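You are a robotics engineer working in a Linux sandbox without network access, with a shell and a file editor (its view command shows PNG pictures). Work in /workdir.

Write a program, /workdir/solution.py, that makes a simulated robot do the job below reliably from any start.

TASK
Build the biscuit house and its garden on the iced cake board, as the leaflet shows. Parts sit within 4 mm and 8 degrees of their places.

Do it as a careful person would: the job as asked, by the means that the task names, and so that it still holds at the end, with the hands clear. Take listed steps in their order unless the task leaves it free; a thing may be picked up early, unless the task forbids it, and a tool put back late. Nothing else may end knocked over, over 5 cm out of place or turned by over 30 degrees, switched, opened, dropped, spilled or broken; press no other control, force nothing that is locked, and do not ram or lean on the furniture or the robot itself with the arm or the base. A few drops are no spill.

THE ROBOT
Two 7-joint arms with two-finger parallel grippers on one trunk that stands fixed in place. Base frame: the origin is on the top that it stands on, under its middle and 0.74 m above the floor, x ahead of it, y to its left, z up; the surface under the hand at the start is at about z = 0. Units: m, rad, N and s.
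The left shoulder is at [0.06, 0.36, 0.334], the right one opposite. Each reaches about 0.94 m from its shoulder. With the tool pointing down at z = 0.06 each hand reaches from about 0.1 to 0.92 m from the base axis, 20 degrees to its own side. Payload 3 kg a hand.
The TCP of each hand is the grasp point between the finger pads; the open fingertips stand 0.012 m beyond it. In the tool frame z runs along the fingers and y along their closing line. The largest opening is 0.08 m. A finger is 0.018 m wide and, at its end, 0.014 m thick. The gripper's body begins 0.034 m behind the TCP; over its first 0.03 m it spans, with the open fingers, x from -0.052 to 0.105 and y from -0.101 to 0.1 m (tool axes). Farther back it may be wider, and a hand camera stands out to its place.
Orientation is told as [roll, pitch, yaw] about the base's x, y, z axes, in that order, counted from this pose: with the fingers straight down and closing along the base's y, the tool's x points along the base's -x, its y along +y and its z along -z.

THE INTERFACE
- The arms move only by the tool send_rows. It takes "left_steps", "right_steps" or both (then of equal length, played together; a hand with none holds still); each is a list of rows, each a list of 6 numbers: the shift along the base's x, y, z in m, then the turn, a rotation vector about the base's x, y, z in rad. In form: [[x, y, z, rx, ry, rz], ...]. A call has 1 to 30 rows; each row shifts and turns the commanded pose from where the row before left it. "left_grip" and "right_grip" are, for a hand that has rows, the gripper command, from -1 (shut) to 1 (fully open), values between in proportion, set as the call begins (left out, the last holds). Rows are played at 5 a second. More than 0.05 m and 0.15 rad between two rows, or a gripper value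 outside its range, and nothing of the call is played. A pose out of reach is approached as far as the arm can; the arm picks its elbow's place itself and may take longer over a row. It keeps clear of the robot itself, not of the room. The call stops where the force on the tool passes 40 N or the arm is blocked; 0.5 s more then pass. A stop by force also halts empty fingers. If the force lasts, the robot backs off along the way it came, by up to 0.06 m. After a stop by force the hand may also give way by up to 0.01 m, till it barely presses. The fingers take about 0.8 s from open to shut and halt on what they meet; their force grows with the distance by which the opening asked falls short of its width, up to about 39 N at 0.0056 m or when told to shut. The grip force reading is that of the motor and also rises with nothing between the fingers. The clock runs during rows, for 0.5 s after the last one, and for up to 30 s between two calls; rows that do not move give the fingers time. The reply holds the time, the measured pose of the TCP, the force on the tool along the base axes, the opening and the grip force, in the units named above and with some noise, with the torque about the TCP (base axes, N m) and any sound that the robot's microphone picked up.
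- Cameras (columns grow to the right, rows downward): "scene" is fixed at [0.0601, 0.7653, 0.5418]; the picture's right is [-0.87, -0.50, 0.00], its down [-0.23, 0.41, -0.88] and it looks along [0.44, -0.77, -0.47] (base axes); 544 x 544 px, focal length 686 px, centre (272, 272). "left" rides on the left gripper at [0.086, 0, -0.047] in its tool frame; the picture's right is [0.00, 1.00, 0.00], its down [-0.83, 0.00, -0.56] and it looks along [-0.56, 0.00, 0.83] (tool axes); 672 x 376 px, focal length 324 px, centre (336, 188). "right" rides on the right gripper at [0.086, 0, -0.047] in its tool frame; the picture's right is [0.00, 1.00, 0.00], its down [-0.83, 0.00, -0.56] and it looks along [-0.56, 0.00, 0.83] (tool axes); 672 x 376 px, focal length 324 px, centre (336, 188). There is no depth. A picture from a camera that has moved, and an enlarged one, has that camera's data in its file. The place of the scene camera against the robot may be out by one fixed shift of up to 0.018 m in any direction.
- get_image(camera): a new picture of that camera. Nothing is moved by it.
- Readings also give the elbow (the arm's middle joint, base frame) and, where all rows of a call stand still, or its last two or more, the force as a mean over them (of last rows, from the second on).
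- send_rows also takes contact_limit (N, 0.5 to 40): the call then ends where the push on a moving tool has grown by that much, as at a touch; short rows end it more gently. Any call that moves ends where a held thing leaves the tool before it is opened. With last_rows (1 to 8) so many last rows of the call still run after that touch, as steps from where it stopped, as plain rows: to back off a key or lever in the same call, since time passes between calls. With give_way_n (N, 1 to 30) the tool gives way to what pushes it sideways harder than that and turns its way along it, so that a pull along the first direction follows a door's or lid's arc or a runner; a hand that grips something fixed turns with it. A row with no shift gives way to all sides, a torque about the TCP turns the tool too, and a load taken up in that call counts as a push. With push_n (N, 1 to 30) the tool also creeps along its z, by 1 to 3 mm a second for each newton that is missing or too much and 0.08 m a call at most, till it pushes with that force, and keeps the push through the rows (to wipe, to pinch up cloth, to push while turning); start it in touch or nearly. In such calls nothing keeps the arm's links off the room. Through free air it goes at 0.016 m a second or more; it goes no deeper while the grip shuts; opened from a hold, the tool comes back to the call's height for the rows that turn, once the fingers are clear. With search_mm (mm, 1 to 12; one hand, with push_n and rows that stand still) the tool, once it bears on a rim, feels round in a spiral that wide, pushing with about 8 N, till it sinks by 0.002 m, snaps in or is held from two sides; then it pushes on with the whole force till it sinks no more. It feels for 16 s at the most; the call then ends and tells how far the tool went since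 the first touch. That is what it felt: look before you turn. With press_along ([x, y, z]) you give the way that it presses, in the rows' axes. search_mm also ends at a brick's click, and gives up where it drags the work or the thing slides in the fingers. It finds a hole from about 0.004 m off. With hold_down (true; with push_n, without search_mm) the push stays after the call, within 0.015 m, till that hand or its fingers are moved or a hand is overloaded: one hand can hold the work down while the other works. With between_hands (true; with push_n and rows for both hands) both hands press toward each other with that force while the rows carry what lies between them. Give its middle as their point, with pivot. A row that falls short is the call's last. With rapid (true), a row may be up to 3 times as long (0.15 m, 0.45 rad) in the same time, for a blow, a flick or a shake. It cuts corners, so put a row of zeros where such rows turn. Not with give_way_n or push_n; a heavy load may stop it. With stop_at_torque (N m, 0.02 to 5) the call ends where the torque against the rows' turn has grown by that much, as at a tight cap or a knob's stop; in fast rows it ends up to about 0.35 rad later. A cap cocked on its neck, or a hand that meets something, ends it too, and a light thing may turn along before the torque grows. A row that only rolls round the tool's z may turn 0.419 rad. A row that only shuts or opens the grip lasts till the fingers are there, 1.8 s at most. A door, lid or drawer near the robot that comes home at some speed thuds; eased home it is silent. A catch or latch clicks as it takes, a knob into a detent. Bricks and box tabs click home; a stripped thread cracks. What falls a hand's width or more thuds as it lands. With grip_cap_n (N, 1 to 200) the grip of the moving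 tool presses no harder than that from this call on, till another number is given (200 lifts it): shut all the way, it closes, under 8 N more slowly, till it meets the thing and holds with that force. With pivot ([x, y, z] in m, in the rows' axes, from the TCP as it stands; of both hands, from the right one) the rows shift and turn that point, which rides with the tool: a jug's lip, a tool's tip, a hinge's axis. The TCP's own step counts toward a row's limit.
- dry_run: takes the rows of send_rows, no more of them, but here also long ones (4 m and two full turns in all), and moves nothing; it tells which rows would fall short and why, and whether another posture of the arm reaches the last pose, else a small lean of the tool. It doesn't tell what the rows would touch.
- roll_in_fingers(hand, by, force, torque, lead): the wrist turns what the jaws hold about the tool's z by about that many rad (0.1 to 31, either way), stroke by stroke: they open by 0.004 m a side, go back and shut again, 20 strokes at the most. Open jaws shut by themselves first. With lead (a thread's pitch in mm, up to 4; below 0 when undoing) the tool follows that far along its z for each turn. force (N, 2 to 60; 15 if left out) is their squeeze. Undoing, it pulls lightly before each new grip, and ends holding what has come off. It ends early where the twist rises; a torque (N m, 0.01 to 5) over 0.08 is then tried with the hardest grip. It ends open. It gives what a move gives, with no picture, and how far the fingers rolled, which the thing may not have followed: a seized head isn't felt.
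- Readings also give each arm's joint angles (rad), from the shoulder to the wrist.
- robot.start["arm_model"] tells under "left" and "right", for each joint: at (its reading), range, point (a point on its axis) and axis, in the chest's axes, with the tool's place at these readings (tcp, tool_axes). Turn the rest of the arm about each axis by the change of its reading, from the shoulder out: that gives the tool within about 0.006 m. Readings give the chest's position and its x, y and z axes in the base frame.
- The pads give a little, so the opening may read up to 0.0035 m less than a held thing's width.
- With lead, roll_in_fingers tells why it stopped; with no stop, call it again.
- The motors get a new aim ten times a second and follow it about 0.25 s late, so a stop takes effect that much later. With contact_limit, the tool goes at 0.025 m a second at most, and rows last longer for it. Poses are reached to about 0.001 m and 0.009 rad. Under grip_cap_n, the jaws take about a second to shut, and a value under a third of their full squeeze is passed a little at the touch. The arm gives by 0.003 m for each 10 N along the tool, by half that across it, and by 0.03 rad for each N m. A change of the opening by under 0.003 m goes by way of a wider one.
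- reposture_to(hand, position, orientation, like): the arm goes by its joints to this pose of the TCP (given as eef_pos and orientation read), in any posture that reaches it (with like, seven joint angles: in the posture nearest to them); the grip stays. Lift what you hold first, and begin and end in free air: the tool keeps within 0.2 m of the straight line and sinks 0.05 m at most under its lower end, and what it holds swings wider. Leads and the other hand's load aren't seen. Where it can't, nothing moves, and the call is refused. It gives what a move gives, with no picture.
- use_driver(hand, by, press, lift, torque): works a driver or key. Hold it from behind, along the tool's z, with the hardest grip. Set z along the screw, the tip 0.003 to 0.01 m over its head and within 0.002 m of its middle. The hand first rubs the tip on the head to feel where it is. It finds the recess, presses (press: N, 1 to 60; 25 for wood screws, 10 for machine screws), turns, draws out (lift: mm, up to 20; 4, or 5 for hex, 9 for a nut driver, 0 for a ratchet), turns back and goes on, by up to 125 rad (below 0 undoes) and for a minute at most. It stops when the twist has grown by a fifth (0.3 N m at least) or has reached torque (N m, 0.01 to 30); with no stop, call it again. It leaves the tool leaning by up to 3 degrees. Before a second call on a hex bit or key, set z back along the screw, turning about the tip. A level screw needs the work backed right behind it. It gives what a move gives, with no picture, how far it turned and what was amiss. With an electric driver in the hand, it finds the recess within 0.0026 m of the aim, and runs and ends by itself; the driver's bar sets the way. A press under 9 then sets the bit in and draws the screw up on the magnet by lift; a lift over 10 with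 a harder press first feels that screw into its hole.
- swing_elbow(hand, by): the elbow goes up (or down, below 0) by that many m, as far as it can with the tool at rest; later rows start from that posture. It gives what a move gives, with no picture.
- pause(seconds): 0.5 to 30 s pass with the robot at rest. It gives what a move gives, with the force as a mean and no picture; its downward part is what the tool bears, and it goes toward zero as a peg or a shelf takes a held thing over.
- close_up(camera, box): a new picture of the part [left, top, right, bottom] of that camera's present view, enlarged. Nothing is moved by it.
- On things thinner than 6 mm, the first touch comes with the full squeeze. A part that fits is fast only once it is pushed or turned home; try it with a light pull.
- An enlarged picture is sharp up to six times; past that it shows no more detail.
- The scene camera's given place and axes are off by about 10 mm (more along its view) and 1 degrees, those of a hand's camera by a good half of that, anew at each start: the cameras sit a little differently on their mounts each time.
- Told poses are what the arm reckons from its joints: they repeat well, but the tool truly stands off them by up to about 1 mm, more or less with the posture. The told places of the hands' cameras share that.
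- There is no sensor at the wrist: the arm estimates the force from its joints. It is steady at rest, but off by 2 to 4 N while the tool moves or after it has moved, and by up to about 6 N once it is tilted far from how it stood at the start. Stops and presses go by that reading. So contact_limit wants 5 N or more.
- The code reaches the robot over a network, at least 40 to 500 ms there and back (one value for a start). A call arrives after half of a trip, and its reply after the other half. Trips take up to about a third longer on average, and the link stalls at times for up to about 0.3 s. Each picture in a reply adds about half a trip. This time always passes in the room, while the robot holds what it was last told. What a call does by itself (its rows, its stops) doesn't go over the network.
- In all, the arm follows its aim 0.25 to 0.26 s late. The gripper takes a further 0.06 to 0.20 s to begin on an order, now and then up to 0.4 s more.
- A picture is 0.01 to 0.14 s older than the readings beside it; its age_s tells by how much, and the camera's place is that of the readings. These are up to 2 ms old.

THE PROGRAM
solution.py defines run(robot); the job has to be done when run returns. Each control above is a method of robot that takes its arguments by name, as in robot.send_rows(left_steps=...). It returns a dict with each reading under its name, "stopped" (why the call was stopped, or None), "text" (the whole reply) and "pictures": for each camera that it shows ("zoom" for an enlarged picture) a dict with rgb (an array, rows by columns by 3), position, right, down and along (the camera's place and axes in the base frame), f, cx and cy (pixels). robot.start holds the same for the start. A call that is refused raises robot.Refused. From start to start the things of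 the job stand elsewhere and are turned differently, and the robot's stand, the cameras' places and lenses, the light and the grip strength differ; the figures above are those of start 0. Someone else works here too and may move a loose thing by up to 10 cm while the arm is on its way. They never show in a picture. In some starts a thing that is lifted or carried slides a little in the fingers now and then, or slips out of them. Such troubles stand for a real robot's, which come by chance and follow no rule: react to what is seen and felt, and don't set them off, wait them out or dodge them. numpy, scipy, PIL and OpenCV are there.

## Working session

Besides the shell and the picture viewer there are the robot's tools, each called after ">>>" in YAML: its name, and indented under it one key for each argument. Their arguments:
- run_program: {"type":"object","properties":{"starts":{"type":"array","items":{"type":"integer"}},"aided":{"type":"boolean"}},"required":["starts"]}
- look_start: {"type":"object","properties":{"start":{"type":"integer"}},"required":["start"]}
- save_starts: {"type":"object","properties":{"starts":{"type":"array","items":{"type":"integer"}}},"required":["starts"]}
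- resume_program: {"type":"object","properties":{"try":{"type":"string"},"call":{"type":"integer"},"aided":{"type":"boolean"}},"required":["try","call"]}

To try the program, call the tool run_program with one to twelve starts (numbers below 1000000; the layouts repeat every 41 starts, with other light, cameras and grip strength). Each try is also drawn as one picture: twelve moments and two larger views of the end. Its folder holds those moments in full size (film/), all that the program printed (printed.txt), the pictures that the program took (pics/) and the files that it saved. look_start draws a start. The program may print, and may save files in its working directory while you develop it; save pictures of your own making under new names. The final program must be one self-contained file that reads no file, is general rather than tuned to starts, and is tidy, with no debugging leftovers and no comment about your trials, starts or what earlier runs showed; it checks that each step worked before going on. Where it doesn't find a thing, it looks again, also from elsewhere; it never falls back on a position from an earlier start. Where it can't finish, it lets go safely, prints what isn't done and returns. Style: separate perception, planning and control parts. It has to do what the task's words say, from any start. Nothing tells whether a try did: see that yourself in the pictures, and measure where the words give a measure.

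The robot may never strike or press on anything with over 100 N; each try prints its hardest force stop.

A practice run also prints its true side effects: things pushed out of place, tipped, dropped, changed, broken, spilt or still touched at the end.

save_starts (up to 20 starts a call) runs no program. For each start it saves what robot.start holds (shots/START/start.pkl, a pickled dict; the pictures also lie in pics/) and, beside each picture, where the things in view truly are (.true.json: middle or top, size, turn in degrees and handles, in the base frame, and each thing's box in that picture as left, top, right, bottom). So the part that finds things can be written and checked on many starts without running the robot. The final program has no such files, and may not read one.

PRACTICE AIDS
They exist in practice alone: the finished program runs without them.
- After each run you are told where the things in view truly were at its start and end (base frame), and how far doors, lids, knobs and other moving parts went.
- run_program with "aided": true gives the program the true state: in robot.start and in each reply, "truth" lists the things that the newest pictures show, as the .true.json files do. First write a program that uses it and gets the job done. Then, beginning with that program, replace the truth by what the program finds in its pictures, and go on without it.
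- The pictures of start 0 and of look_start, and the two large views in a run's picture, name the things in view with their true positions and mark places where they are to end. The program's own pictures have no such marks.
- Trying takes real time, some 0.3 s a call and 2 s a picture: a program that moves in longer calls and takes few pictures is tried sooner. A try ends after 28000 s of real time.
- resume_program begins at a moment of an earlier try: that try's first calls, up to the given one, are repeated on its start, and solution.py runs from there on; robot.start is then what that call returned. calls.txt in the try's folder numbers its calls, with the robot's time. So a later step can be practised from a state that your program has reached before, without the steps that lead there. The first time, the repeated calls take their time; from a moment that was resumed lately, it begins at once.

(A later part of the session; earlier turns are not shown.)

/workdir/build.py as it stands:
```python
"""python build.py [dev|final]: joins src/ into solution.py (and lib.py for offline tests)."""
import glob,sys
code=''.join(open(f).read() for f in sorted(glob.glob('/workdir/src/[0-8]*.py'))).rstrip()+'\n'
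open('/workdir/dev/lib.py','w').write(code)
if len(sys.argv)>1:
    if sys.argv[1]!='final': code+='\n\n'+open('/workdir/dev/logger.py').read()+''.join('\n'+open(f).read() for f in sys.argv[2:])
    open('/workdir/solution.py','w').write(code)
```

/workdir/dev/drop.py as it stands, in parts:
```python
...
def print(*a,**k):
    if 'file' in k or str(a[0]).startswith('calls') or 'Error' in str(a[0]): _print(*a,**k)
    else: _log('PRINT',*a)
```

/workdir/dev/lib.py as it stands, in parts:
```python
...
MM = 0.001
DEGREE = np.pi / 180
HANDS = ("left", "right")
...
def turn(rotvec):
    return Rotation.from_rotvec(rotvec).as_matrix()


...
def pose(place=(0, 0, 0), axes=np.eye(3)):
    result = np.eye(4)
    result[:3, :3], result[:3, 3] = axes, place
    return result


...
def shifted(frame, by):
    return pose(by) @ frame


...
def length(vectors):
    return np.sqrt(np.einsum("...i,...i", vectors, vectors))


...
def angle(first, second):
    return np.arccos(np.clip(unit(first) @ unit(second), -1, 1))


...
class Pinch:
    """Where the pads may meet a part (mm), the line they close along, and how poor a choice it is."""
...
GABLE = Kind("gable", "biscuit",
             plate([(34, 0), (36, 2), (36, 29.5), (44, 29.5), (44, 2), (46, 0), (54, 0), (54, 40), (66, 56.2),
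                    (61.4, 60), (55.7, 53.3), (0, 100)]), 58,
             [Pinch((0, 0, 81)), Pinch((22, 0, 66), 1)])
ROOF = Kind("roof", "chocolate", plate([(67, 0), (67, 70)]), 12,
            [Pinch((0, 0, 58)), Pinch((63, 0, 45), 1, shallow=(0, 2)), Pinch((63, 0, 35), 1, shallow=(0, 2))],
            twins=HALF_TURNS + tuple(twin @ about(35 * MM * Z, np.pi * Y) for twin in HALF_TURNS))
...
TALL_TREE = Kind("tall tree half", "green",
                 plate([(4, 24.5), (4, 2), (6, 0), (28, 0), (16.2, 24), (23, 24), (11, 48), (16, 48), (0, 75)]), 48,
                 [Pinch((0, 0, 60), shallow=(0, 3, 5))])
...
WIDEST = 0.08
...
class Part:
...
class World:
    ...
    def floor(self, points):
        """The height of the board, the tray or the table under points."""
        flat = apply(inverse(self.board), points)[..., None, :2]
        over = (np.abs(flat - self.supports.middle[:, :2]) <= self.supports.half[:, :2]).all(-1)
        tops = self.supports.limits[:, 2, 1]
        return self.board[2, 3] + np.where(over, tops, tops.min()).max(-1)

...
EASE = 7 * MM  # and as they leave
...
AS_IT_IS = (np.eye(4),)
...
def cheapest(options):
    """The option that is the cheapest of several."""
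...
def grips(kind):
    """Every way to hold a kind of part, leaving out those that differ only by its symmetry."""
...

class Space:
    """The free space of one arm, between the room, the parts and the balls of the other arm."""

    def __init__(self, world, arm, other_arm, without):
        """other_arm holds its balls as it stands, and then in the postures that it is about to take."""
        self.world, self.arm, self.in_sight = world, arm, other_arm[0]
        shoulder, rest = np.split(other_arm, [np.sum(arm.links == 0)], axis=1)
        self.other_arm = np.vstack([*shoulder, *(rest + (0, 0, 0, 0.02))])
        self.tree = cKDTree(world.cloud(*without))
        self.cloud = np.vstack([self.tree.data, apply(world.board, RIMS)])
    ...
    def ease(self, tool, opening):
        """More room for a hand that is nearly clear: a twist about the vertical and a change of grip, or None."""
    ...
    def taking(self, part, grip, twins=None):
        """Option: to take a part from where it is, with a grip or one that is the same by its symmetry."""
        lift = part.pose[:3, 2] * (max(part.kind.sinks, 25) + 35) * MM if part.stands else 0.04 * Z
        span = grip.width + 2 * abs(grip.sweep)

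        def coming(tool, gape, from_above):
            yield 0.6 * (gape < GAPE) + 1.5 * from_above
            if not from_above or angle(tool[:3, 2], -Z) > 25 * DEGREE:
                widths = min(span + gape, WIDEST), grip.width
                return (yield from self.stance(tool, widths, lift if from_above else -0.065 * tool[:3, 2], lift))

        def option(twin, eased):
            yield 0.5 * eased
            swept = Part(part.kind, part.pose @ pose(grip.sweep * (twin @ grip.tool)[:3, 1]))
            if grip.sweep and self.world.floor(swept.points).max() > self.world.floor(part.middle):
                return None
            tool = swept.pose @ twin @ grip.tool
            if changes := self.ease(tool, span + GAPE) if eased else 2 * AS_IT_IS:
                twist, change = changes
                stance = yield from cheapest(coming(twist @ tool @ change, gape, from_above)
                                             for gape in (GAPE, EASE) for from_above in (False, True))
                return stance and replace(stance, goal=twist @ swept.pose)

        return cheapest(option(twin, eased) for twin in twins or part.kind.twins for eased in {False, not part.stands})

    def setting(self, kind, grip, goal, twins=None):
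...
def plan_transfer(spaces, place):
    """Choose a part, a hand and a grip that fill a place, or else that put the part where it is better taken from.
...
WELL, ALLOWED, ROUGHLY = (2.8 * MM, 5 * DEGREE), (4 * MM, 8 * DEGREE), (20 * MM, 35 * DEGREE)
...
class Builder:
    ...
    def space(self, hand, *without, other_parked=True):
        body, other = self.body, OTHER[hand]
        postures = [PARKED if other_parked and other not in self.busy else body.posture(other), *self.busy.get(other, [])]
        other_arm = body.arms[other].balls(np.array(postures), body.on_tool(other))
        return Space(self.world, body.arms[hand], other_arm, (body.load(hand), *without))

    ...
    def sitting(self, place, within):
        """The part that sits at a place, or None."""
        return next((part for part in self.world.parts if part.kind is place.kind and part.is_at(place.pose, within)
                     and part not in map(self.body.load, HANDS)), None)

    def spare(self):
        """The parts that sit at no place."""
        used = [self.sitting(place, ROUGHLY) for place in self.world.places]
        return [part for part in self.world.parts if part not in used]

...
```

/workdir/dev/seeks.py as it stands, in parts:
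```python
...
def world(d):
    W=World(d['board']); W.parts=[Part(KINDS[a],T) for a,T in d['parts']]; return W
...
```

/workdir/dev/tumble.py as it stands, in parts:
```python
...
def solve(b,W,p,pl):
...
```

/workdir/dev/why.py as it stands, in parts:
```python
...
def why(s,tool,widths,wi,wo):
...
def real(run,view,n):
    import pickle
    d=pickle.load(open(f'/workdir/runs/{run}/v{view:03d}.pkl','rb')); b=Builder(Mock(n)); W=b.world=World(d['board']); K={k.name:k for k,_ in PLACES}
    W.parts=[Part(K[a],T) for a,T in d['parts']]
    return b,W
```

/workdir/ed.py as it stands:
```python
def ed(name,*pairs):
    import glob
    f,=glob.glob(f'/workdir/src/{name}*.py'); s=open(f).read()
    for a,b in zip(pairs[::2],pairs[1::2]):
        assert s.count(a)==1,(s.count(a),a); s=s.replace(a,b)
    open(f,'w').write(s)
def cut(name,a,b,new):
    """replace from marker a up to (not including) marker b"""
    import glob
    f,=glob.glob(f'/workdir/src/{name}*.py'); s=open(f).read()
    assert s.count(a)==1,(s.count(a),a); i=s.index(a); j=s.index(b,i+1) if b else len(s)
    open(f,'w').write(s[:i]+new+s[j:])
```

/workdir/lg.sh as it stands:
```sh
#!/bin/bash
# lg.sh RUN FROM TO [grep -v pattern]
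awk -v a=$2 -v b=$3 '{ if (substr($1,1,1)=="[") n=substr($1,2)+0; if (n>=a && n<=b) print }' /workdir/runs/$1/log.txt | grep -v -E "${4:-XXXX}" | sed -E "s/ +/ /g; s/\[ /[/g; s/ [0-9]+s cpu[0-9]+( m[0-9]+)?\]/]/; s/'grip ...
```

View /tmp/a.png

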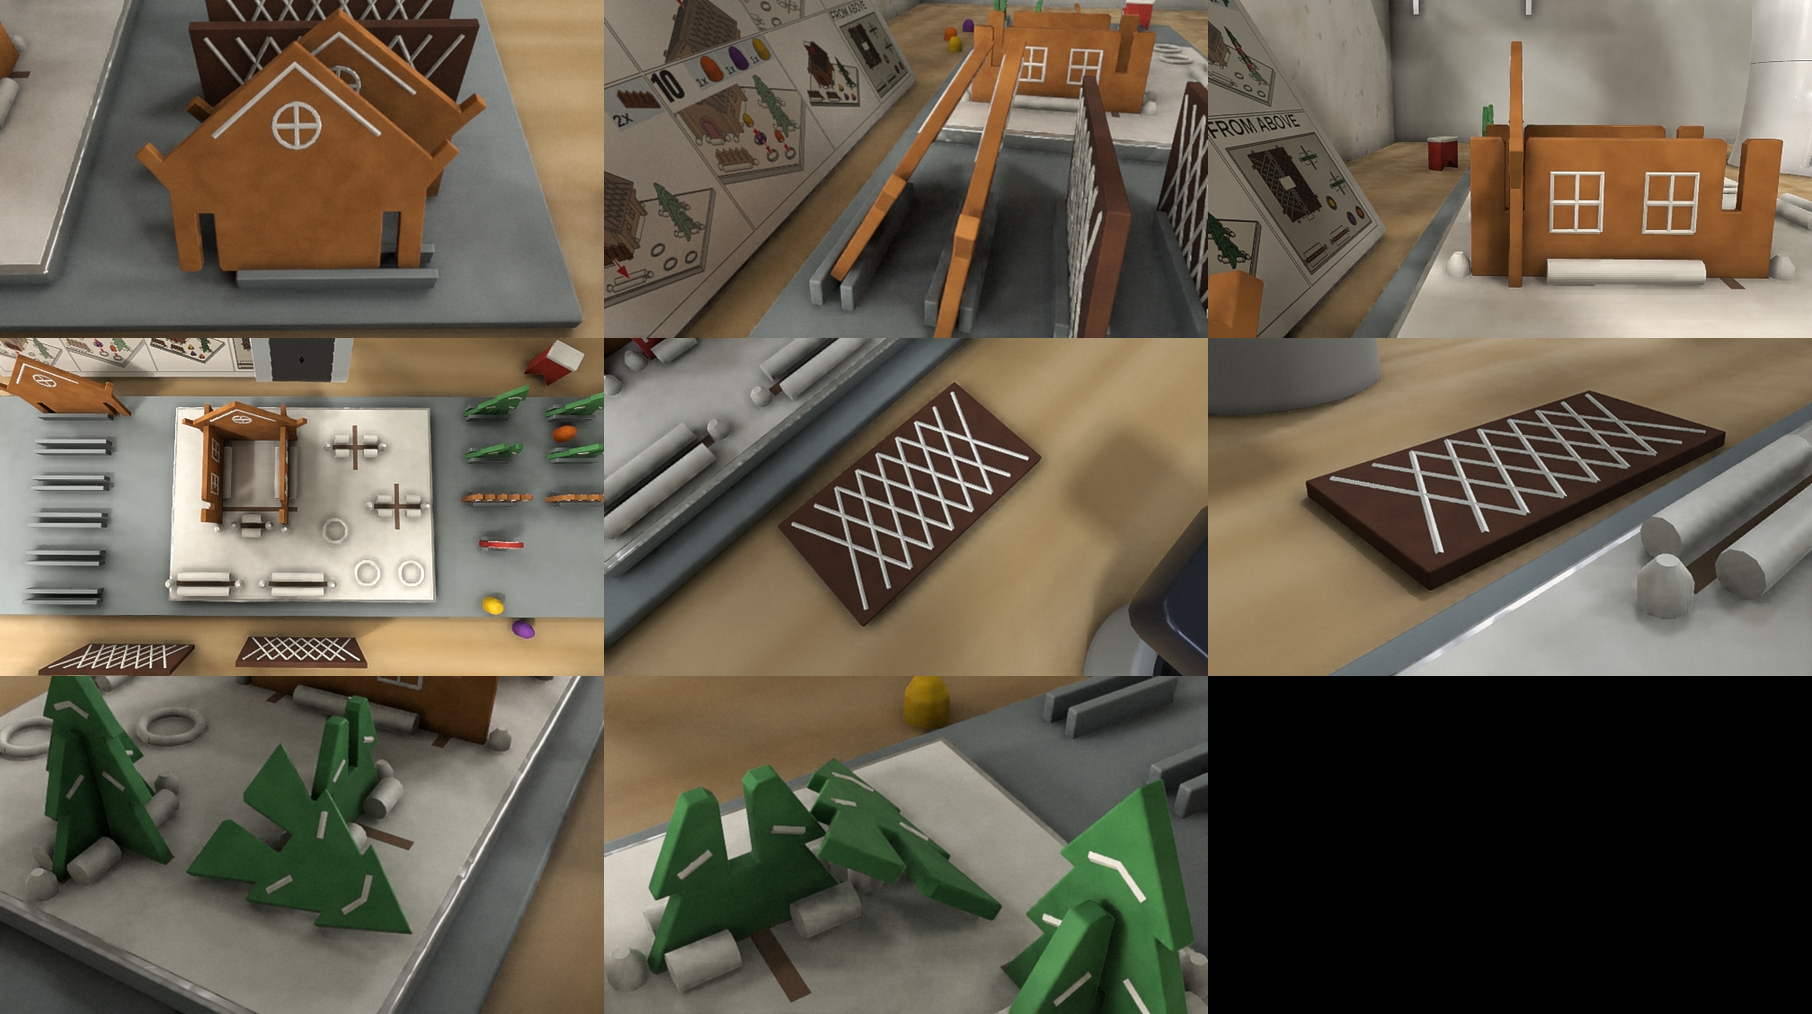

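```bash
cd /workdir; cat src/10_kit.py | sed -n 1,193p
```

```text
# ======================================================================================
# Known sizes: the kit and the leaflet
# ======================================================================================

HALF_TURNS = (spot(0, 0), spot(0, 0, yaw=180))


@dataclass
class Pinch:
    """Where the pads may meet a part (mm), the line they close along, and how poor a choice it is."""
    point: tuple
    cost: float = 0
    closing: np.ndarray = field(default_factory=Y.copy)
    width: float = 6
    shallow: tuple = (0,)  # how far the pads' middles may stay short of the point


@dataclass(eq=False)
class Kind:
    """A sort of part. Its origin is the middle of its foot, x runs along it and z up."""
    name: str
    colour: str
    solid: Solid
    sinks: float = 0  # mm that it goes down between its neighbours
    pinches: list = ()
    twins: tuple = HALF_TURNS  # the motions that leave it looking the same
    rests: tuple = ((0, 0), (90, 0))  # turns about x and y, in degrees, in which it comes to rest
    squeeze: float = 15
    trim: Solid = None  # a white piece on it
    is_plate: bool = True
    is_round: bool = False

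    @cached_property
    def coats(self):
        """The piece of each colour."""
        return {self.colour: self.solid, **({"white": self.trim} if self.trim else {})}

    @cached_property
    def skin(self):
        return np.vstack([solid.skin for solid in self.coats.values()])

    @cached_property
    def radius(self):
        return length(self.skin - self.solid.middle).max()

    @cached_property
    def probes(self):
        """A few points spread evenly over the coloured surface."""
        skin = self.solid.skin
        chosen, gap = [], length(skin - self.solid.middle) + 1
        for _ in range(64):
            chosen.append(skin[gap.argmax()])
            gap = np.minimum(gap, length(skin - chosen[-1]))
        return np.array(chosen)

    def middle(self, frame):
        return apply(frame, self.solid.middle)

    def like(self, frame, model):
        """The same pose, described so that its axes come nearest to those of model."""
        if self.is_round:
            swing = frame[:3, :3].T @ model[:3, :3]
            return frame @ pose(axes=turn(Z * np.arctan2(swing[1, 0] - swing[0, 1], swing[0, 0] + swing[1, 1])))
        return max((frame @ twin for twin in self.twins), key=lambda same: (same[:3, :3] * model[:3, :3]).sum())

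    def offset(self, frame, goal):
        """How far the part's middle is from that in the goal pose, and by what angle it is turned."""
        return length(self.middle(frame) - self.middle(goal)), length(difference(self.like(frame, goal), goal)[3:])


WALL = Kind("wall", "biscuit",
            plate([(62, 0), (62, 58), (50, 58), (48, 56), (48, 28.5), (40, 28.5), (40, 56), (38, 58)]), 11,
            [Pinch((0, 0, 46)), Pinch((25, 0, 46), 1)])
GABLE = Kind("gable", "biscuit",
             plate([(34, 0), (36, 2), (36, 29.5), (44, 29.5), (44, 2), (46, 0), (54, 0), (54, 40), (66, 56.2),
                    (61.4, 60), (55.7, 53.3), (0, 100)]), 58,
             [Pinch((0, 0, 81)), Pinch((22, 0, 66), 1)])
ROOF = Kind("roof", "chocolate", plate([(67, 0), (67, 70)]), 12,
            [Pinch((0, 0, 58)), Pinch((63, 0, 45), 1, shallow=(0, 2)), Pinch((63, 0, 35), 1, shallow=(0, 2))],
            twins=HALF_TURNS + tuple(twin @ about(35 * MM * Z, np.pi * Y) for twin in HALF_TURNS))
DOOR = Kind("door", "red", plate([(15, 0), (15, 30), (13.9, 35.7), (10.6, 40.6), (5.7, 43.9), (0, 45)]), 11,
            [Pinch((0, 0, 24), 0, X, 30, (0, 3)), Pinch((0, 0, 33))])
SHORT_TREE = Kind("short tree half", "green",
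                  plate([(28, 0), (16.2, 24), (23, 24), (11.3, 48), (6, 48), (4, 46), (4, 23.5)]), 11,
                  [Pinch((0, 0, 28)), Pinch((0, 0, 37), 0.1, shallow=(0, 4))])
TALL_TREE = Kind("tall tree half", "green",
                 plate([(4, 24.5), (4, 2), (6, 0), (28, 0), (16.2, 24), (23, 24), (11, 48), (16, 48), (0, 75)]), 48,
                 [Pinch((0, 0, 60), shallow=(0, 3, 5))])
FENCE = Kind("fence", "biscuit", plate([(35, 0), (35, 26.4), (28, 34), (21, 26.4), (14, 34), (7, 26.4), (0, 34)]), 11,
             [Pinch((0, 0, 24), shallow=(0, 3)), Pinch((26, 0, 25), 0.7, shallow=(0, 3))])
CHIMNEY = Kind("chimney", "red", plate([(0, 14.2), (17, 0), (17, 38)], 20), 16,
               [Pinch((0, 0, 38), 0, X, 38, (0, 5)), Pinch((0, 0, 38), 0, Y, 24, (0, 5)),
                Pinch((0, 0, 22), 1, X, 34, (0, 5, 9)), Pinch((0, 0, 25), 1, Y, 20, (0, 5, 10)),
                Pinch((12, 0, 21), 2, Z, 42, (0, 5))],
               rests=((0, 0), (90, 0), (0, 90), (180, 0)), squeeze=12, trim=plate([(19, 38), (19, 42)], 24),
               is_plate=False)
ORANGE, PURPLE, YELLOW = (
    Kind(colour + " gumdrop", colour, lathe([(9.5, 0), (8.6, 9), (7, 15), (4, 19)], 24), 6,
         [Pinch((0, 0, 9), width=18, shallow=(3, 5, 7))], twins=tuple(spot(0, 0, yaw=yaw) for yaw in range(0, 360, 15)),
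         rests=((0, 0), (96, 0), (122, 0), (180, 0)), squeeze=5, is_plate=False, is_round=True)
    for colour in ("orange", "purple", "yellow"))

HOUSE = spot(35, 60)
PITCH = 40 * DEGREE
EAVE = HOUSE @ spot(0, 0, 100) @ pose(axes=turn(X * (np.pi / 2 - PITCH))) @ spot(0, 3, -72.3)
TREES = ((68, -65), (-5, -115))

# The leaflet's steps: which kind goes where, from the middle of the board's top.
LEAFLET = [
    [(WALL, HOUSE @ spot(0, y)) for y in (-40, 40)],
    [(GABLE, HOUSE @ spot(x, 0, yaw=90)) for x in (44, -44)],
    [(DOOR, HOUSE @ spot(-64, 0, yaw=90))],
    [(ROOF, HOUSE @ twin @ inverse(HOUSE) @ EAVE) for twin in HALF_TURNS],
    [(CHIMNEY, HOUSE @ spot(0, 0, 93.6, 90))],
    [(SHORT_TREE, spot(x, y, yaw=90)) for x, y in TREES],
    [(TALL_TREE, spot(x, y)) for x, y in TREES],
    [(FENCE, spot(-98, y, yaw=90)) for y in (115, 5)],
    [(ORANGE, spot(-85, -130)), (PURPLE, spot(-85, -78)), (YELLOW, spot(-35, -40))],
]
PLACES = [place for step in LEAFLET for place in step]
RAILS = {WALL: [(-32, 32)], DOOR: [(-11, 11)], FENCE: [(-31, 31)], SHORT_TREE: [(-26, -9), (9, 26)]}


def piped_icing():
    """Points on the rails, end stops and rings that are piped on the board."""
    stop = lathe([(5, 0), (4.6, 6), (2, 11)], 10).skin
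    ring = lathe([(16, 2), (15, 4), (13.5, 4.6), (12, 4), (11, 2)], 32).vertices
    bead = [(8.7 + 5 * np.cos(a), 5 + 5 * np.sin(a)) for a in np.arange(12) * np.pi / 6]
    points = []
    for kind, frame in PLACES:
        if kind.is_round:
            points.append(apply(frame, ring))
        for side in (-1, 1) if kind in RAILS else ():
            points.append(apply(frame, stop + side * (kind.solid.half[0] + 6 * MM) * X))
            rail = [(x, side * y, z) for low, high in RAILS[kind]
                    for x in np.linspace(low, high, (high - low) // 3 + 1) for y, z in bead]
            points.append(apply(frame, np.array(rail) * MM))
    return np.vstack(points)


class Marks:
    """The brown strips on the board that show where the biscuits stand."""
    middle = np.zeros(3)

    def __init__(self):
        corners = np.array([(-1, -1, 0), (1, -1, 0), (1, 1, 0), (-1, 1, 0)])
        feet = [(frame, np.abs(kind.solid.vertices[kind.solid.vertices[:, 2] == 0]).max(0))
                for kind, frame in PLACES if kind.is_plate and kind is not ROOF]
        self.strips = np.array([apply(frame, corners * half) for frame, half in feet])
        points, tangents = along_lines(self.strips.reshape(-1, 3), np.roll(self.strips, -1, 1).reshape(-1, 3), 2 * MM)
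        beside = points + 2 * MM * np.cross(tangents, Z)
        crossed = np.any([(np.abs(apply(inverse(frame), beside)) < half + MM).all(1) for frame, half in feet], 0)
        plain = ~crossed & (cKDTree(ICING).query(points)[0] > 5 * MM)
        self.points, self.tangents = points[plain], tangents[plain]
        self.vertices = self.strips.reshape(-1, 3)

    def outline(self, eye):
        return self.points, unit(np.cross(self.tangents, eye - self.points))


ICING = piped_icing()
MARKS = Marks()
BOARD = Kind("board", "mark", MARKS)
BOARD_HEIGHT = 22.6 * MM
SHEET = np.array([(-116, -156, 0), (116, -156, 0), (116, 156, 0), (-116, 156, 0)]) * MM  # the corners of its white top

# The slots of the tray that carries the board, each made for one kind, and points on their rails.
SLOTS = [(kind, spot(x, y, -12.6, 90)) for kind, xs, ys in (
    (WALL, (-115, -69), (290,)), (ROOF, (-23, 23), (290,)), (GABLE, (69, 115), (290,)), (DOOR, (-50,), (-235,)),
    (FENCE, (5,), (-235, -340)), (SHORT_TREE, (60,), (-235, -340)), (TALL_TREE, (115,), (-235, -340)))
    for x in xs for y in ys]
SLOT_RAILS = np.vstack([Boxes([(np.array([-1, 1]) * (kind.solid.half[0] / MM - 7), (side * 4, side * 8), (0, 10))
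                               for side in (-1, 1)], frame).skin() for kind, frame in SLOTS])

# The board, the tray and the table under it, and the zones round them to keep out of (mm, as in LEAFLET).
SUPPORTS = [((-120, 120), (-160, 160), (-30, 0)),
            ((-141, 141), (-401, 401), (-30, -12.6)),
            ((-1000, 1000), (-1500, 1500), (-500, -22.6))]
RIMS = np.vstack([along_lines(corners, np.roll(corners, 1, 0), GRAIN)[0] for (x0, x1), (y0, y1), (_, z) in SUPPORTS[:2]
                  for corners in [np.array([(x0, y0, z), (x1, y0, z), (x1, y1, z), (x0, y1, z)]) * MM]])
FURNITURE = [((-1000, 1000), (-900, -655), (-30, 1500)),  # wall
             ((330, 900), (-700, -25), (-30, 305)),  # cabinet
             ((355, 900), (-700, -25), (300, 1500)),  # what stands on it and hangs over it
             ((-1000, 1000), (-700, -290), (860, 1500)),  # high shelves
             ((12, 335), (-700, -435), (330, 510)),  # low shelf and what lies on it
             ((45, 305), (-700, -470), (308, 340)),  # its brackets
             ((45, 305), (-700, -635), (215, 340)),
             ((135, 310), (415, 600), (-30, 45))]  # towel
LEAFLET_STAND = spot(168, 190, -22) @ pose(axes=turn(Y * 27 * DEGREE))
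LEAFLET_ZONE = [((0, 60), (-218, 218), (0, 305))]
WORK_AREA = [((-330, 330), (-640, 520), (-25, 150))]
```

```bash
cd /workdir; cat > /tmp/t.py <<'E'
import sys; sys.path.insert(0,'/workdir/dev')
from why import *
b,W=real('029_start90',89,90%41)
for p in W.parts:
    if p.kind in (GABLE,ROOF): print(p.kind.name,fmt(p.pose),p.stands)
p=[p for p in b.spare() if p.kind is GABLE][0]; pl=[q for q in W.places[2:4] if not b.sitting(q,ROUGHLY)][0]; print(fmt(pl.pose)); kind=GABLE
rank=['tilt','hand','handway','ik','ikway','arm','OK']
for h in HANDS:
    s=b.space(h,p); C=collections.Counter()
    for g in grips(kind):
        t=max((why(s,T,(g.width+EASE,g.width),-.065*T[:3,2],Z*(max(kind.sinks,25)+35)*MM) for T in [p.pose@tw@g.tool for tw in kind.twins]),key=rank.index)
        u=max((why(s,T,(g.width,g.width+EASE),Z*(kind.sinks+45)*MM,-.07*T[:3,2]) for T in [shifted(pl.pose@tw@g.tool,.002*Z) for tw in kind.twins]),key=rank.index)
        C[t,u]+=1
    print(h,C)
t0=time.time(); print(plan_transfer({p:[b.space(h,p) for h in HANDS]},pl),time.time()-t0)
E
python /tmp/t.py 2>&1 | cut -c1-400 | head -30; ./lg.sh 029_start90 150 325 zzzz 150 | grep "advance"
```

```text
roof [184.5  -5.   -0.5] [  0.2  -0.  -90.3] True
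roof [ 1.757e+02  1.955e+02 -1.000e-01] [-0.2 -0.  90. ] True
gable [434.   55.3  22.4] [ -0.1  -0.  -89.8] True
gable [468.9 270.8   9. ] [10.9  0.1 89.9] True
[345.9  55.2  22.6] [ 0.   0.  89.9]
left Counter({('hand', 'OK'): 19, ('hand', 'hand'): 1})
right Counter({('hand', 'OK'): 19, ('hand', 'hand'): 1})
None 1.0528950691223145
[162] !! advance it slipped out of the fingers
[162] >> advance gable 2
[196] !! advance it slipped out of the fingers
[196] >> advance gable 2
[232] >> advance gable 2
[271] >> advance gable 2
[318] >> advance gable 1
[323] !! advance no gable can be brought to its place
[323] >> advance door 1
```

```bash
cd /workdir; head -3 runs/030_start101/calls.txt | cut -c1-250; grep -n -i "stop" runs/030_start101/calls.txt | cut -c1-220 | head -20; cat src/50_body.py
```

```text
1 2.4 s send_rows
2 2.6 s get_image
3 3.2 s close_up
# ======================================================================================
# Control: moving and taking pictures
# ======================================================================================

TOUCH = 7  # N by which the push may grow before a guarded move ends
BRISK, GENTLE, CREEP = 0.1, 0.025, 0.009  # m/s


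class Body:
    """The robot's controls and latest readings, and the parts in its hands."""

    def __init__(self, robot):
        self.robot, self.readings = robot, dict(robot.start)
        self.arms = {hand: Arm(robot.start, hand) for hand in HANDS}
        self.lenses = {hand: Lens(self.arms[hand]) for hand in HANDS}
        self.whole_pictures = {}
        self.held = {}  # hand: (part, grip)

    def _call(self, control, **arguments):
        reply = getattr(self.robot, control)(**arguments)
        self.readings.update(reply)
        for hand, (part, grip) in list(self.held.items()):
            part.pose = self.tool(hand) @ inverse(grip.tool)
            if self.opening(hand) < 0.35 * grip.width:
                del self.held[hand]
                raise Setback("it slipped out of the fingers", part)
        return reply

    def tool(self, hand):
        axes = Rotation.from_euler("xyz", self.readings[hand + "_orientation"]).as_matrix() @ TOOL_DOWN
        return self.arms[hand].error(self.posture(hand)) @ pose(self.readings[hand + "_eef_pos"], axes)

    def posture(self, hand):
        return np.array(self.readings[hand + "_joint angles"])

    def opening(self, hand):
        return self.readings[hand + "_gripper_width"]

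    def load(self, hand):
        return self.held[hand][0] if hand in self.held else None

    def on_tool(self, hand):
        """Balls round the hand and what it holds."""
        result = [PALM_BALLS, finger_balls(self.opening(hand))]
        if hand in self.held:
            part, grip = self.held[hand]
            result.append(balls(apply(inverse(grip.tool), part.kind.probes), 8 * MM))
        return np.vstack(result)

    def _rows(self, hand, rows, **options):
        """Play rows; tells whether they ran without a stop."""
        for first in range(0, len(rows), 30):
            if self._call("send_rows", **{hand + "_steps": rows[first:first + 30].tolist()}, **options)["stopped"]:
                return False
        return True

    def is_at(self, hand, target, within):
        miss = difference(self.tool(hand), target)
        return length(miss[:3]) < within and length(miss[3:]) < 0.03

    def can_glide(self, hand, targets):
        """Whether the robot would take the tool from here straight through the poses; if not, the posture is noted."""
        rows = [difference(*leg).tolist() for leg in zip([self.tool(hand)] + targets, targets)]
        if "fall short" not in self.robot.dry_run(**{hand + "_steps": rows})["text"]:
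            return True
        self.arms[hand].refused.append(self.arms[hand].approach(self.posture(hand)[None], targets[0])[0][0])
        return False

    def glide(self, hand, target, speed=BRISK, touch=None):
        """Move the tool straight to a pose; tells whether it got there."""
        way = difference(self.tool(hand), target)
        count = int(max(length(way[:3]) / (speed / 5), length(way[3:]) / 0.06)) + 1
        self._rows(hand, np.tile(way / count, (count, 1)), **({"contact_limit": touch} if touch else {}))
        return self.is_at(hand, target, 2 * MM)

    def feel(self, hand, target, touches):
        """Creep to a pose, giving up after so many touches or one that gained no ground; tells whether it got there."""
        for _ in range(touches):
            before = length(difference(self.tool(hand), target)[:3])
            if self.glide(hand, target, CREEP, TOUCH):
                return True
            if length(difference(self.tool(hand), target)[:3]) > before - MM:
                break
        return False

    def _reposture(self, hand, posture):
        tool = self.arms[hand].tool(posture)
        orientation = Rotation.from_matrix(tool[:3, :3] @ TOOL_DOWN).as_euler("xyz")
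        try:
            reply = self._call("reposture_to", hand=hand, position=tool[:3, 3].tolist(),
                               orientation=orientation.tolist(), like=posture.tolist())
        except self.robot.Refused:
            return False
        if not self.is_at(hand, tool, 8 * MM):
            raise Setback(f"the {hand} arm did not arrive: {reply['stopped']}")
        return True

    def swing(self, hand, start, end):
        """Turn the joints evenly from one posture to another; tells whether the robot went all the way.

        A stretch that is long, or for which the robot finds no way, is taken in halves.
        """
        span, middle = np.abs(end - start)[:6].max(), (start + end) / 2
        if span < 1.1 and self._reposture(hand, end):
            return True
        if span > 0.15:
            return self.swing(hand, start, middle) and self.swing(hand, middle, end)
        self.arms[hand].refused.append(end)
        return False

    def set_fingers(self, hand, opening, squeeze=15):
        grip = {hand + "_grip": float(2 * opening / WIDEST - 1)}
        self._rows(hand, np.zeros((9 if opening == 0 else 4, 6)), grip_cap_n=squeeze, **grip)

    def view(self, hand, focus=None):
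        """A picture of a hand's camera, enlarged to the focus points if there are any."""
        if focus is None or hand not in self.whole_pictures:
            picture = self.whole_pictures[hand] = self._call("get_image", camera=hand)["pictures"][hand]
        else:
            whole = self.whole_pictures[hand]
            size = np.array(np.shape(whole["rgb"])[1::-1])
            local = apply(inverse(self.tool(hand) @ CAMERA @ self.lenses[hand].mount), focus)
            scale = whole["f"] / np.maximum(local[:, 2:], 0.02)
            low, high = ((local[:, :2] + rim) * scale + (whole["cx"], whole["cy"]) for rim in (-0.025, 0.025))
            low, high = np.clip(low.min(0), 0, size), np.clip(high.max(0), 0, size)
            span = size * max(((high - low) / size).max(), 0.22)
            corner = np.clip((low + high - span) / 2, 0, size - span)
            picture = self._call("close_up", camera=hand, box=np.r_[corner, corner + span].tolist())["pictures"]["zoom"]
        other = OTHER[hand]
        blockers = [self.arms[other].balls(self.posture(other), PALM_BALLS)[0],
                    self.arms[hand].balls(self.posture(hand), PALM_BALLS[:0])[0, self.arms[hand].links < 2]]
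        blockers += [balls(Boxes(fingers(self.opening(side)), self.tool(side)).skin(), 0.7 * GRAIN) for side in HANDS]
        return View(picture, self.lenses[hand], self.posture(hand), np.vstack(blockers))
```

```bash
cd /workdir; ls runs/030_start101/pics | grep png | awk -F_ '$1>=190 && $1<=300' | tr '\n' ' '; python - <<'E'
import glob
from PIL import Image, ImageDraw
fs=[f for f in sorted(glob.glob('/workdir/runs/030_start101/pics/*.png')) if 225<=int(f.split('/')[-1][:3])<=330][:20]
w,h=400,224
o=Image.new('RGB',(w*5,h*4))
for k,f in enumerate(fs):
    i=Image.open(f).rotate(180).resize((w,h)); ImageDraw.Draw(i).text((3,3),f.split('/')[-1],fill='yellow'); o.paste(i,((k%5)*w,(k//5)*h))
o.save('/tmp/a.png')
E
```

```text
197_zoom.png 207_zoom.png 209_zoom.png 214_zoom.png 215_zoom.png 220_left.png 227_zoom.png 238_zoom.png 240_zoom.png 246_zoom.png 247_zoom.png 250_left.png 258_zoom.png 263_zoom.png 266_zoom.png 273_left.png 284_zoom.png 293_zoom.png 297_zoom.png 
```

View /tmp/a.png

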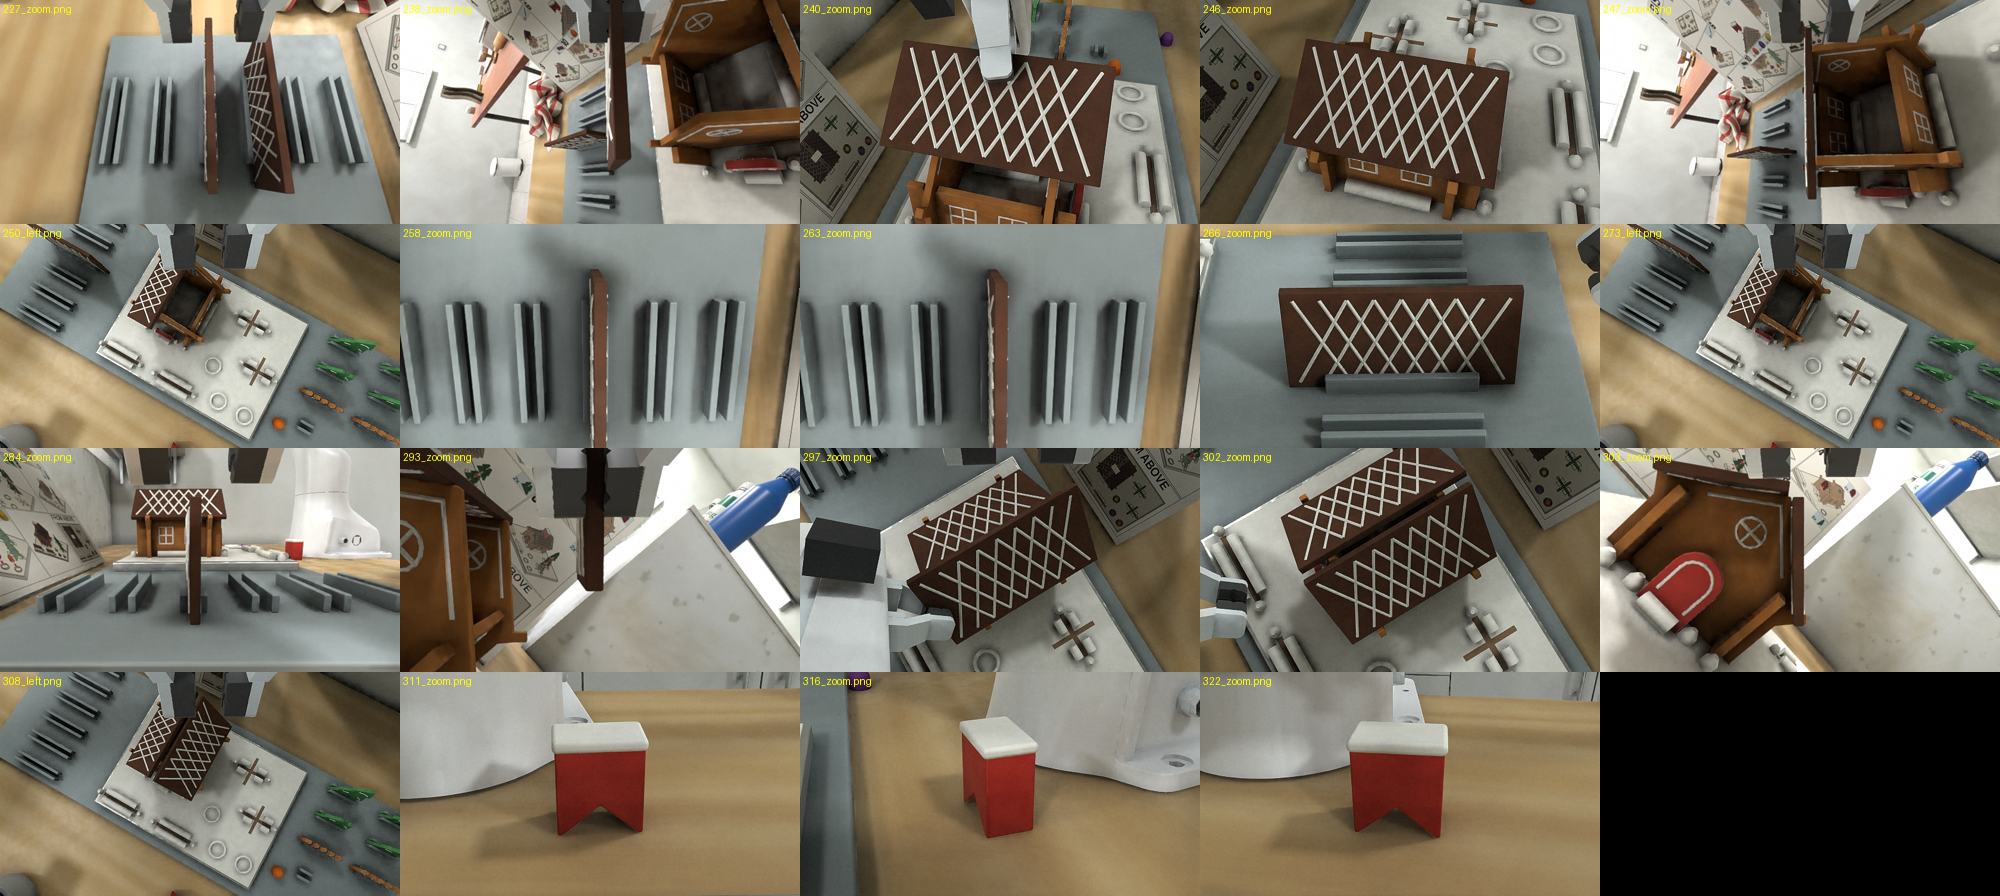

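```bash
cd /workdir; cp -r src /tmp/src_v030; sed -n '/^class Part/,/^class World/p' src/30_see.py | head -50; cat dev/fallen.py; cat dev/tumble.py
```

```text
class Part:
    kind: Kind
    pose: np.ndarray

    @property
    def middle(self):
        return self.kind.middle(self.pose)

    @property
    def points(self):
        return apply(self.pose, self.kind.probes)

    @property
    def skin(self):
        return apply(self.pose, self.kind.skin)

    @property
    def stands(self):
        """Whether it is a plate on its foot."""
        return self.kind.is_plate and angle(self.pose[:3, 2], Z) < 30 * DEGREE

    def is_at(self, frame, within):
        return np.less(self.kind.offset(self.pose, frame), within).all()


@dataclass(eq=False)
class Lens:
    """What is learnt about an arm's camera: how it truly sits on its mount, and its colour cast."""
    arm: Arm
    mount: np.ndarray = field(default_factory=lambda: np.eye(4))
    gains: np.ndarray = field(default_factory=lambda: np.ones(3))


class World:
"""collect fallen-plate cases from runs (collect RUN...), and plan their recovery (plan [idx...])"""
import sys,re,time,os; sys.path.insert(0,'/workdir/dev')
from plans import *
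import seeks,lib
F='/workdir/dev/fallen.pkl'; C=pickle.load(open(F,'rb')) if os.path.exists(F) else {}
def build(key):
    board,parts=C[key]; b=Builder(Mock(int(key[0].split('start')[1])%41)); W=b.world=World(board); W.parts=[Part(KINDS[a],T) for a,T in parts]; p=W.parts[-1]
    # tidy the rest: earlier parts in their places, later ones in their slots
    idx=max(i for i,pl in enumerate(W.places) if pl.kind is p.kind); free=[pl for pl in W.places if pl.kind is p.kind and not b.sitting(pl,ROUGHLY)] or [W.places[idx]]; pl=min(free,key=lambda q:length(q.middle-p.middle))
    W.parts=[q for q in W.parts if not q.kind.is_plate and (q.kind is not CHIMNEY or idx<7)]+[Part(q.kind,q.pose) for q in W.places[:idx+1] if q is not pl]+[Part(s.kind,s.pose) for s in W.slots if s.kind not in [q.kind for q in W.places[:idx+1]]]+[p]
    b.confirm=lambda *a:None
    return b,W,p,pl
def solve(b,W,p,pl):
    log=[]; t=time.time()
    for k in range(7):
        plan=b.plan(pl)
        if not plan: log.append('NOPLAN'); break
        q=plan.part; g=replace(plan.grip,tool=inverse(plan.taking.goal)@plan.taking.tool); b.body.held[plan.hand]=q,g; st=b.choose_setting(plan); m=None
        if not st:
            m=handover(b.space(plan.hand),b.space(OTHER[plan.hand],q),q,g,plan.place); b.body.held.clear()
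            if not m: log.append('NOHANDOVER'); break
            b.body.held[m[1].hand]=q,m[1].grip; st=b.choose_setting(m[1])
        b.body.held.clear()
        if not st: log.append('NOSET'); break
        q.pose=st.goal; done=q.is_at(pl.pose,WELL)
        log.append('%s%s%s;'%(plan.hand[0],' edge%s lean%d'%((g.tool[:3,3]*1e3).round(),min(angle(g.tool[:3,2],Y),angle(g.tool[:3,2],-Y))/DEGREE+.5) if m else '','' if done else ' %s>%s'%(q.kind.name[:5],st.goal[:2,3].round(2))))
        if done: break
    return '%.0fs '%(time.time()-t)+' '.join(log)
if __name__=='__main__':
  if sys.argv[1]=='collect':
    for f in sorted(sum([glob.glob(f'/workdir/runs/{a}*') for a in sys.argv[2:]],[])):
        run=f.split('/')[-1]
        for call,vs in seeks.events(run):
            V=[vload(run,n) for n in vs]; W=seeks.world(V[0].d)
            for kind in set(W.missing()):
                if kind.is_plate and (fit:=search(kind,V,W)) and fit.support>.8: C[run,call]=W.board,V[0].d['parts']+[(kind.name,fit.pose)]
    pickle.dump(C,open(F,'wb')); print(len(C))
  else:
    K=list(C)
    for i in eval(sys.argv[2]):
        if i>=len(K): break
        b,W,p,pl=build(K[i]); print(i,p.kind.name[:5],(apply(inverse(W.board),p.middle)*1e3).round(),'tilt %d'%(angle(p.pose[:3,2],Z)/DEGREE),solve(b,W,p,pl),flush=True)
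"""random fallen poses: tumble.py "[place idx...]" "seeds" """
import sys,time; sys.path.insert(0,'/workdir/dev')
from plans import *
from why import setup
import fallen,lib
from scipy.optimize import minimize
from scipy.ndimage import maximum_filter
lib.PATIENCE=int(sys.argv[3]) if len(sys.argv)>3 else 90
def field_(W,p):
    c=W.cloud(p); g=np.mgrid[-.1:.8:.002,-.9:.7:.002].transpose(1,2,0); H=W.floor(np.insert(g,2,0,2)); H2=np.zeros_like(H)
    ij=np.round((c[:,:2]-(-.1,-.9))/.002).astype(int); np.maximum.at(H2,tuple(ij.T),c[:,2]); return np.maximum(H,grey_closing(H2,(4,4)))
def rest(kind,middle,axes,H):
    sk=np.vstack([kind.skin,kind.solid.vertices])-kind.solid.middle; com=kind.skin.mean(0)-kind.solid.middle
    def h(v,axes):
        R=turn(np.r_[v,0])@axes; P=sk@R.T; ij=np.round((P[:,:2]+middle[:2]-(-.1,-.9))/.002).astype(int)
        return (H[tuple(ij.T)]-P[:,2]).max(),R
    for s in (.15,.15,.05,.02,.005):
        for _ in range(12):
            V=[s*np.array([np.cos(a),np.sin(a)]) for a in np.arange(24)*np.pi/12]+[np.zeros(2)]
            z,R=min((h(v,axes) for v in V[::-1]),key=lambda r:r[0]+r[1][2]@com)
            if np.allclose(R,axes): break
            axes=R
    return pose(np.r_[middle[:2],z]-axes@kind.solid.middle,axes)
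def case(idx,seed):
    r=np.random.default_rng(seed*100+idx); kind=PLACES[idx][0]
    while True:
        n=int(r.integers(41))
        try: b,W,p=setup(n,kind,idx)
        except IndexError: continue
        pl=W.places[idx]; H=field_(W,p)
        for _ in range(20):
            m=p.middle+r.uniform(0,.9)*(pl.middle-p.middle)+r.normal(size=3)*(.04 if kind.is_round else .025)
            T=rest(kind,m,Rotation.random(random_state=r).as_matrix() if not kind.is_plate else resting_axes(kind,[1],[r.uniform(0,360)])[0],H); q=Part(kind,T)
            if (q.skin[:,2]-W.floor(q.skin)).min()<(.002 if kind.is_round else .006 if kind is CHIMNEY else .012) and W.room(q.skin).min()>0 and min(length(q.skin[:,:2]-(.06,y)).min() for y in (-.36,.36))>.085 and TRUNK.distance(q.skin).min()>0:
                p.pose=T; b.confirm=lambda *a:None; return n,b,W,p,pl
def solve(b,W,p,pl):
    log=[]; t=time.time()
    for k in range(6):
        plan=b.plan(pl)
        if not plan: log.append('NOPLAN'); break
        q=plan.part; g=replace(plan.grip,tool=inverse(plan.taking.goal)@plan.taking.tool); b.body.held[plan.hand]=q,g; st=b.choose_setting(plan); m=None
        if not st:
            m=handover(b.space(plan.hand),b.space(OTHER[plan.hand],q),q,g,plan.place); b.body.held.clear()
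            if not m: log.append('NOHANDOVER'); break
            b.body.held[m[1].hand]=q,m[1].grip; st=b.choose_setting(m[1])
        b.body.held.clear()
        if not st: log.append('NOSET'); break
        q.pose=st.goal; done=q.is_at(pl.pose,WELL)
        log.append('%s%s%s%s;'%(plan.hand[0],(g.tool[:3,3]*1e3).round().astype(int),'H'*bool(m),'' if done else ' >'+q.kind.name[:5]))
        if done: break
        if not q.kind.is_plate: q.pose=settle(q.kind,st.goal,W)
    else: log.append('LOOP')
    return '%.0fs '%(time.time()-t)+' '.join(log)
if __name__=='__main__':
  for seed in eval(sys.argv[2]):
    for idx in eval(sys.argv[1]):
        n,b,W,p,pl=case(idx,seed)
        print(idx,seed,'L%d'%n,p.kind.name[:5],(apply(inverse(W.board),p.middle)*1e3).round().astype(int),'up',p.pose[2,:3].round(1),solve(b,W,p,pl),flush=True)
```

```bash
cd /workdir; cat > /tmp/e.py <<'E'
from ed import *
ed('40','''        lift = part.pose[:3, 2] * (max(part.kind.sinks, 25) + 35) * MM if part.stands else 0.04 * Z
        span = grip.width + 2 * abs(grip.sweep)

        def coming(tool, gape, from_above):
            yield 0.6 * (gape < GAPE) + 1.5 * from_above
            if not from_above or angle(tool[:3, 2], -Z) > 25 * DEGREE:
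                widths = min(span + gape, WIDEST), grip.width
                return (yield from self.stance(tool, widths, lift if from_above else -0.065 * tool[:3, 2], lift))

        def option(twin, eased):
            yield 0.5 * eased
            swept = Part(part.kind, part.pose @ pose(grip.sweep * (twin @ grip.tool)[:3, 1]))
            if grip.sweep and self.world.floor(swept.points).max() > self.world.floor(part.middle):
                return None
            tool = swept.pose @ twin @ grip.tool
            if changes := self.ease(tool, span + GAPE) if eased else 2 * AS_IT_IS:
                twist, change = changes
                stance = yield from cheapest(coming(twist @ tool @ change, gape, from_above)
                                             for gape in (GAPE, EASE) for from_above in (False, True))
                return stance and replace(stance, goal=twist @ swept.pose)

        return cheapest(option(twin, eased) for twin in twins or part.kind.twins for eased in {False, not part.stands})
''','''        def coming(tool, span, lift, gape, from_above):
            yield 0.6 * (gape < GAPE) + 1.5 * from_above
            if not from_above or angle(tool[:3, 2], -Z) > 25 * DEGREE:
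                widths = min(span + gape, WIDEST), grip.width
                return (yield from self.stance(tool, widths, lift if from_above else -0.065 * tool[:3, 2], lift))

        def option(twin, eased, righting):
            yield 0.5 * eased + 10 * abs(righting)
            swept = Part(part.kind, part.pose @ pose(grip.sweep * (twin @ grip.tool)[:3, 1], turn(righting * X)))
            if grip.sweep and self.world.floor(swept.points).max() > self.world.floor(part.middle):
                return None
            tool, span = swept.pose @ twin @ grip.tool, grip.width + 2 * length(swept.points - part.points).max()
            lift = swept.pose[:3, 2] * (max(part.kind.sinks, 25) + 35) * MM if swept.stands else 0.04 * Z
            if changes := self.ease(tool, span + GAPE) if eased else 2 * AS_IT_IS:
                twist, change = changes
                stance = yield from cheapest(coming(twist @ tool @ change, span, lift, gape, from_above)
                                             for gape in (GAPE, EASE) for from_above in (False, True))
                return stance and replace(stance, goal=twist @ swept.pose)

        ways = itertools.product(twins or part.kind.twins, {False, not part.stands}, rightings(part, grip))
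        return cheapest(itertools.starmap(option, ways))
''','''class Space:
    """The free space''','''def rightings(part, grip):
    """The angles by which the fingers, as they shut on its faces, may tip a leaning plate back about its foot."""
    lean = np.arctan2(-part.pose[2, 1], part.pose[2, 2])
    tips = grip.width < 10 * MM and abs(part.pose[2, 0]) < 0.15 and 4 * DEGREE < abs(lean) < 45 * DEGREE
    return {tips * np.clip(lean, -most, most) for most in (0, 8 * DEGREE, 18 * DEGREE)}


class Space:
    """The free space''')
ed('10','''[Pinch((0, 0, 81)), Pinch((22, 0, 66), 1)])''','''[Pinch((0, 0, 81)), Pinch((22, 0, 66), 1), Pinch((48, 0, 47), 2.5)])''',
'''[Pinch((0, 0, 46)), Pinch((25, 0, 46), 1)])''','''[Pinch((0, 0, 46)), Pinch((25, 0, 46), 1), Pinch((55, 0, 46), 2.5)])''')
E
python - < /tmp/e.py; python build.py; cat > /tmp/t.py <<'E'
import sys; sys.path.insert(0,'/workdir/dev')
from why import *
import tumble
for run,v,kind in (('029_start90',89,GABLE),('029_start85',78,GABLE),('029_start85',148,TALL_TREE),('029_start86',178,ROOF)):
    b,W=real(run,v,int(run[-2:])%41); b.confirm=lambda *a:None
    ps=[p for p in b.spare() if p.kind is kind]; pl=[q for q in W.places if q.kind is kind and not b.sitting(q,ROUGHLY)][0]
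    print(run,[fmt(p.pose) for p in ps]); print(tumble.solve(b,W,ps[0],pl),flush=True)
E
python /tmp/t.py
```

```text
029_start90 ['[468.9 270.8   9. ] [10.9  0.1 89.9]']
1s l[ 0  0 84];
029_start85 ['[424.5 285.4   9.8] [-8.9  0.1 90. ]', '[470.3 269.1  17.6] [ 29.9   0.8 -90.5]']
8s NOPLAN
029_start85 ['[ 398.3 -103.5   42.2] [102.1 -35.7  72.7]']
28s NOPLAN
029_start86 ['[130.1  18.    2.2] [89.9  0.1 87.6]']
142s NOPLAN
```

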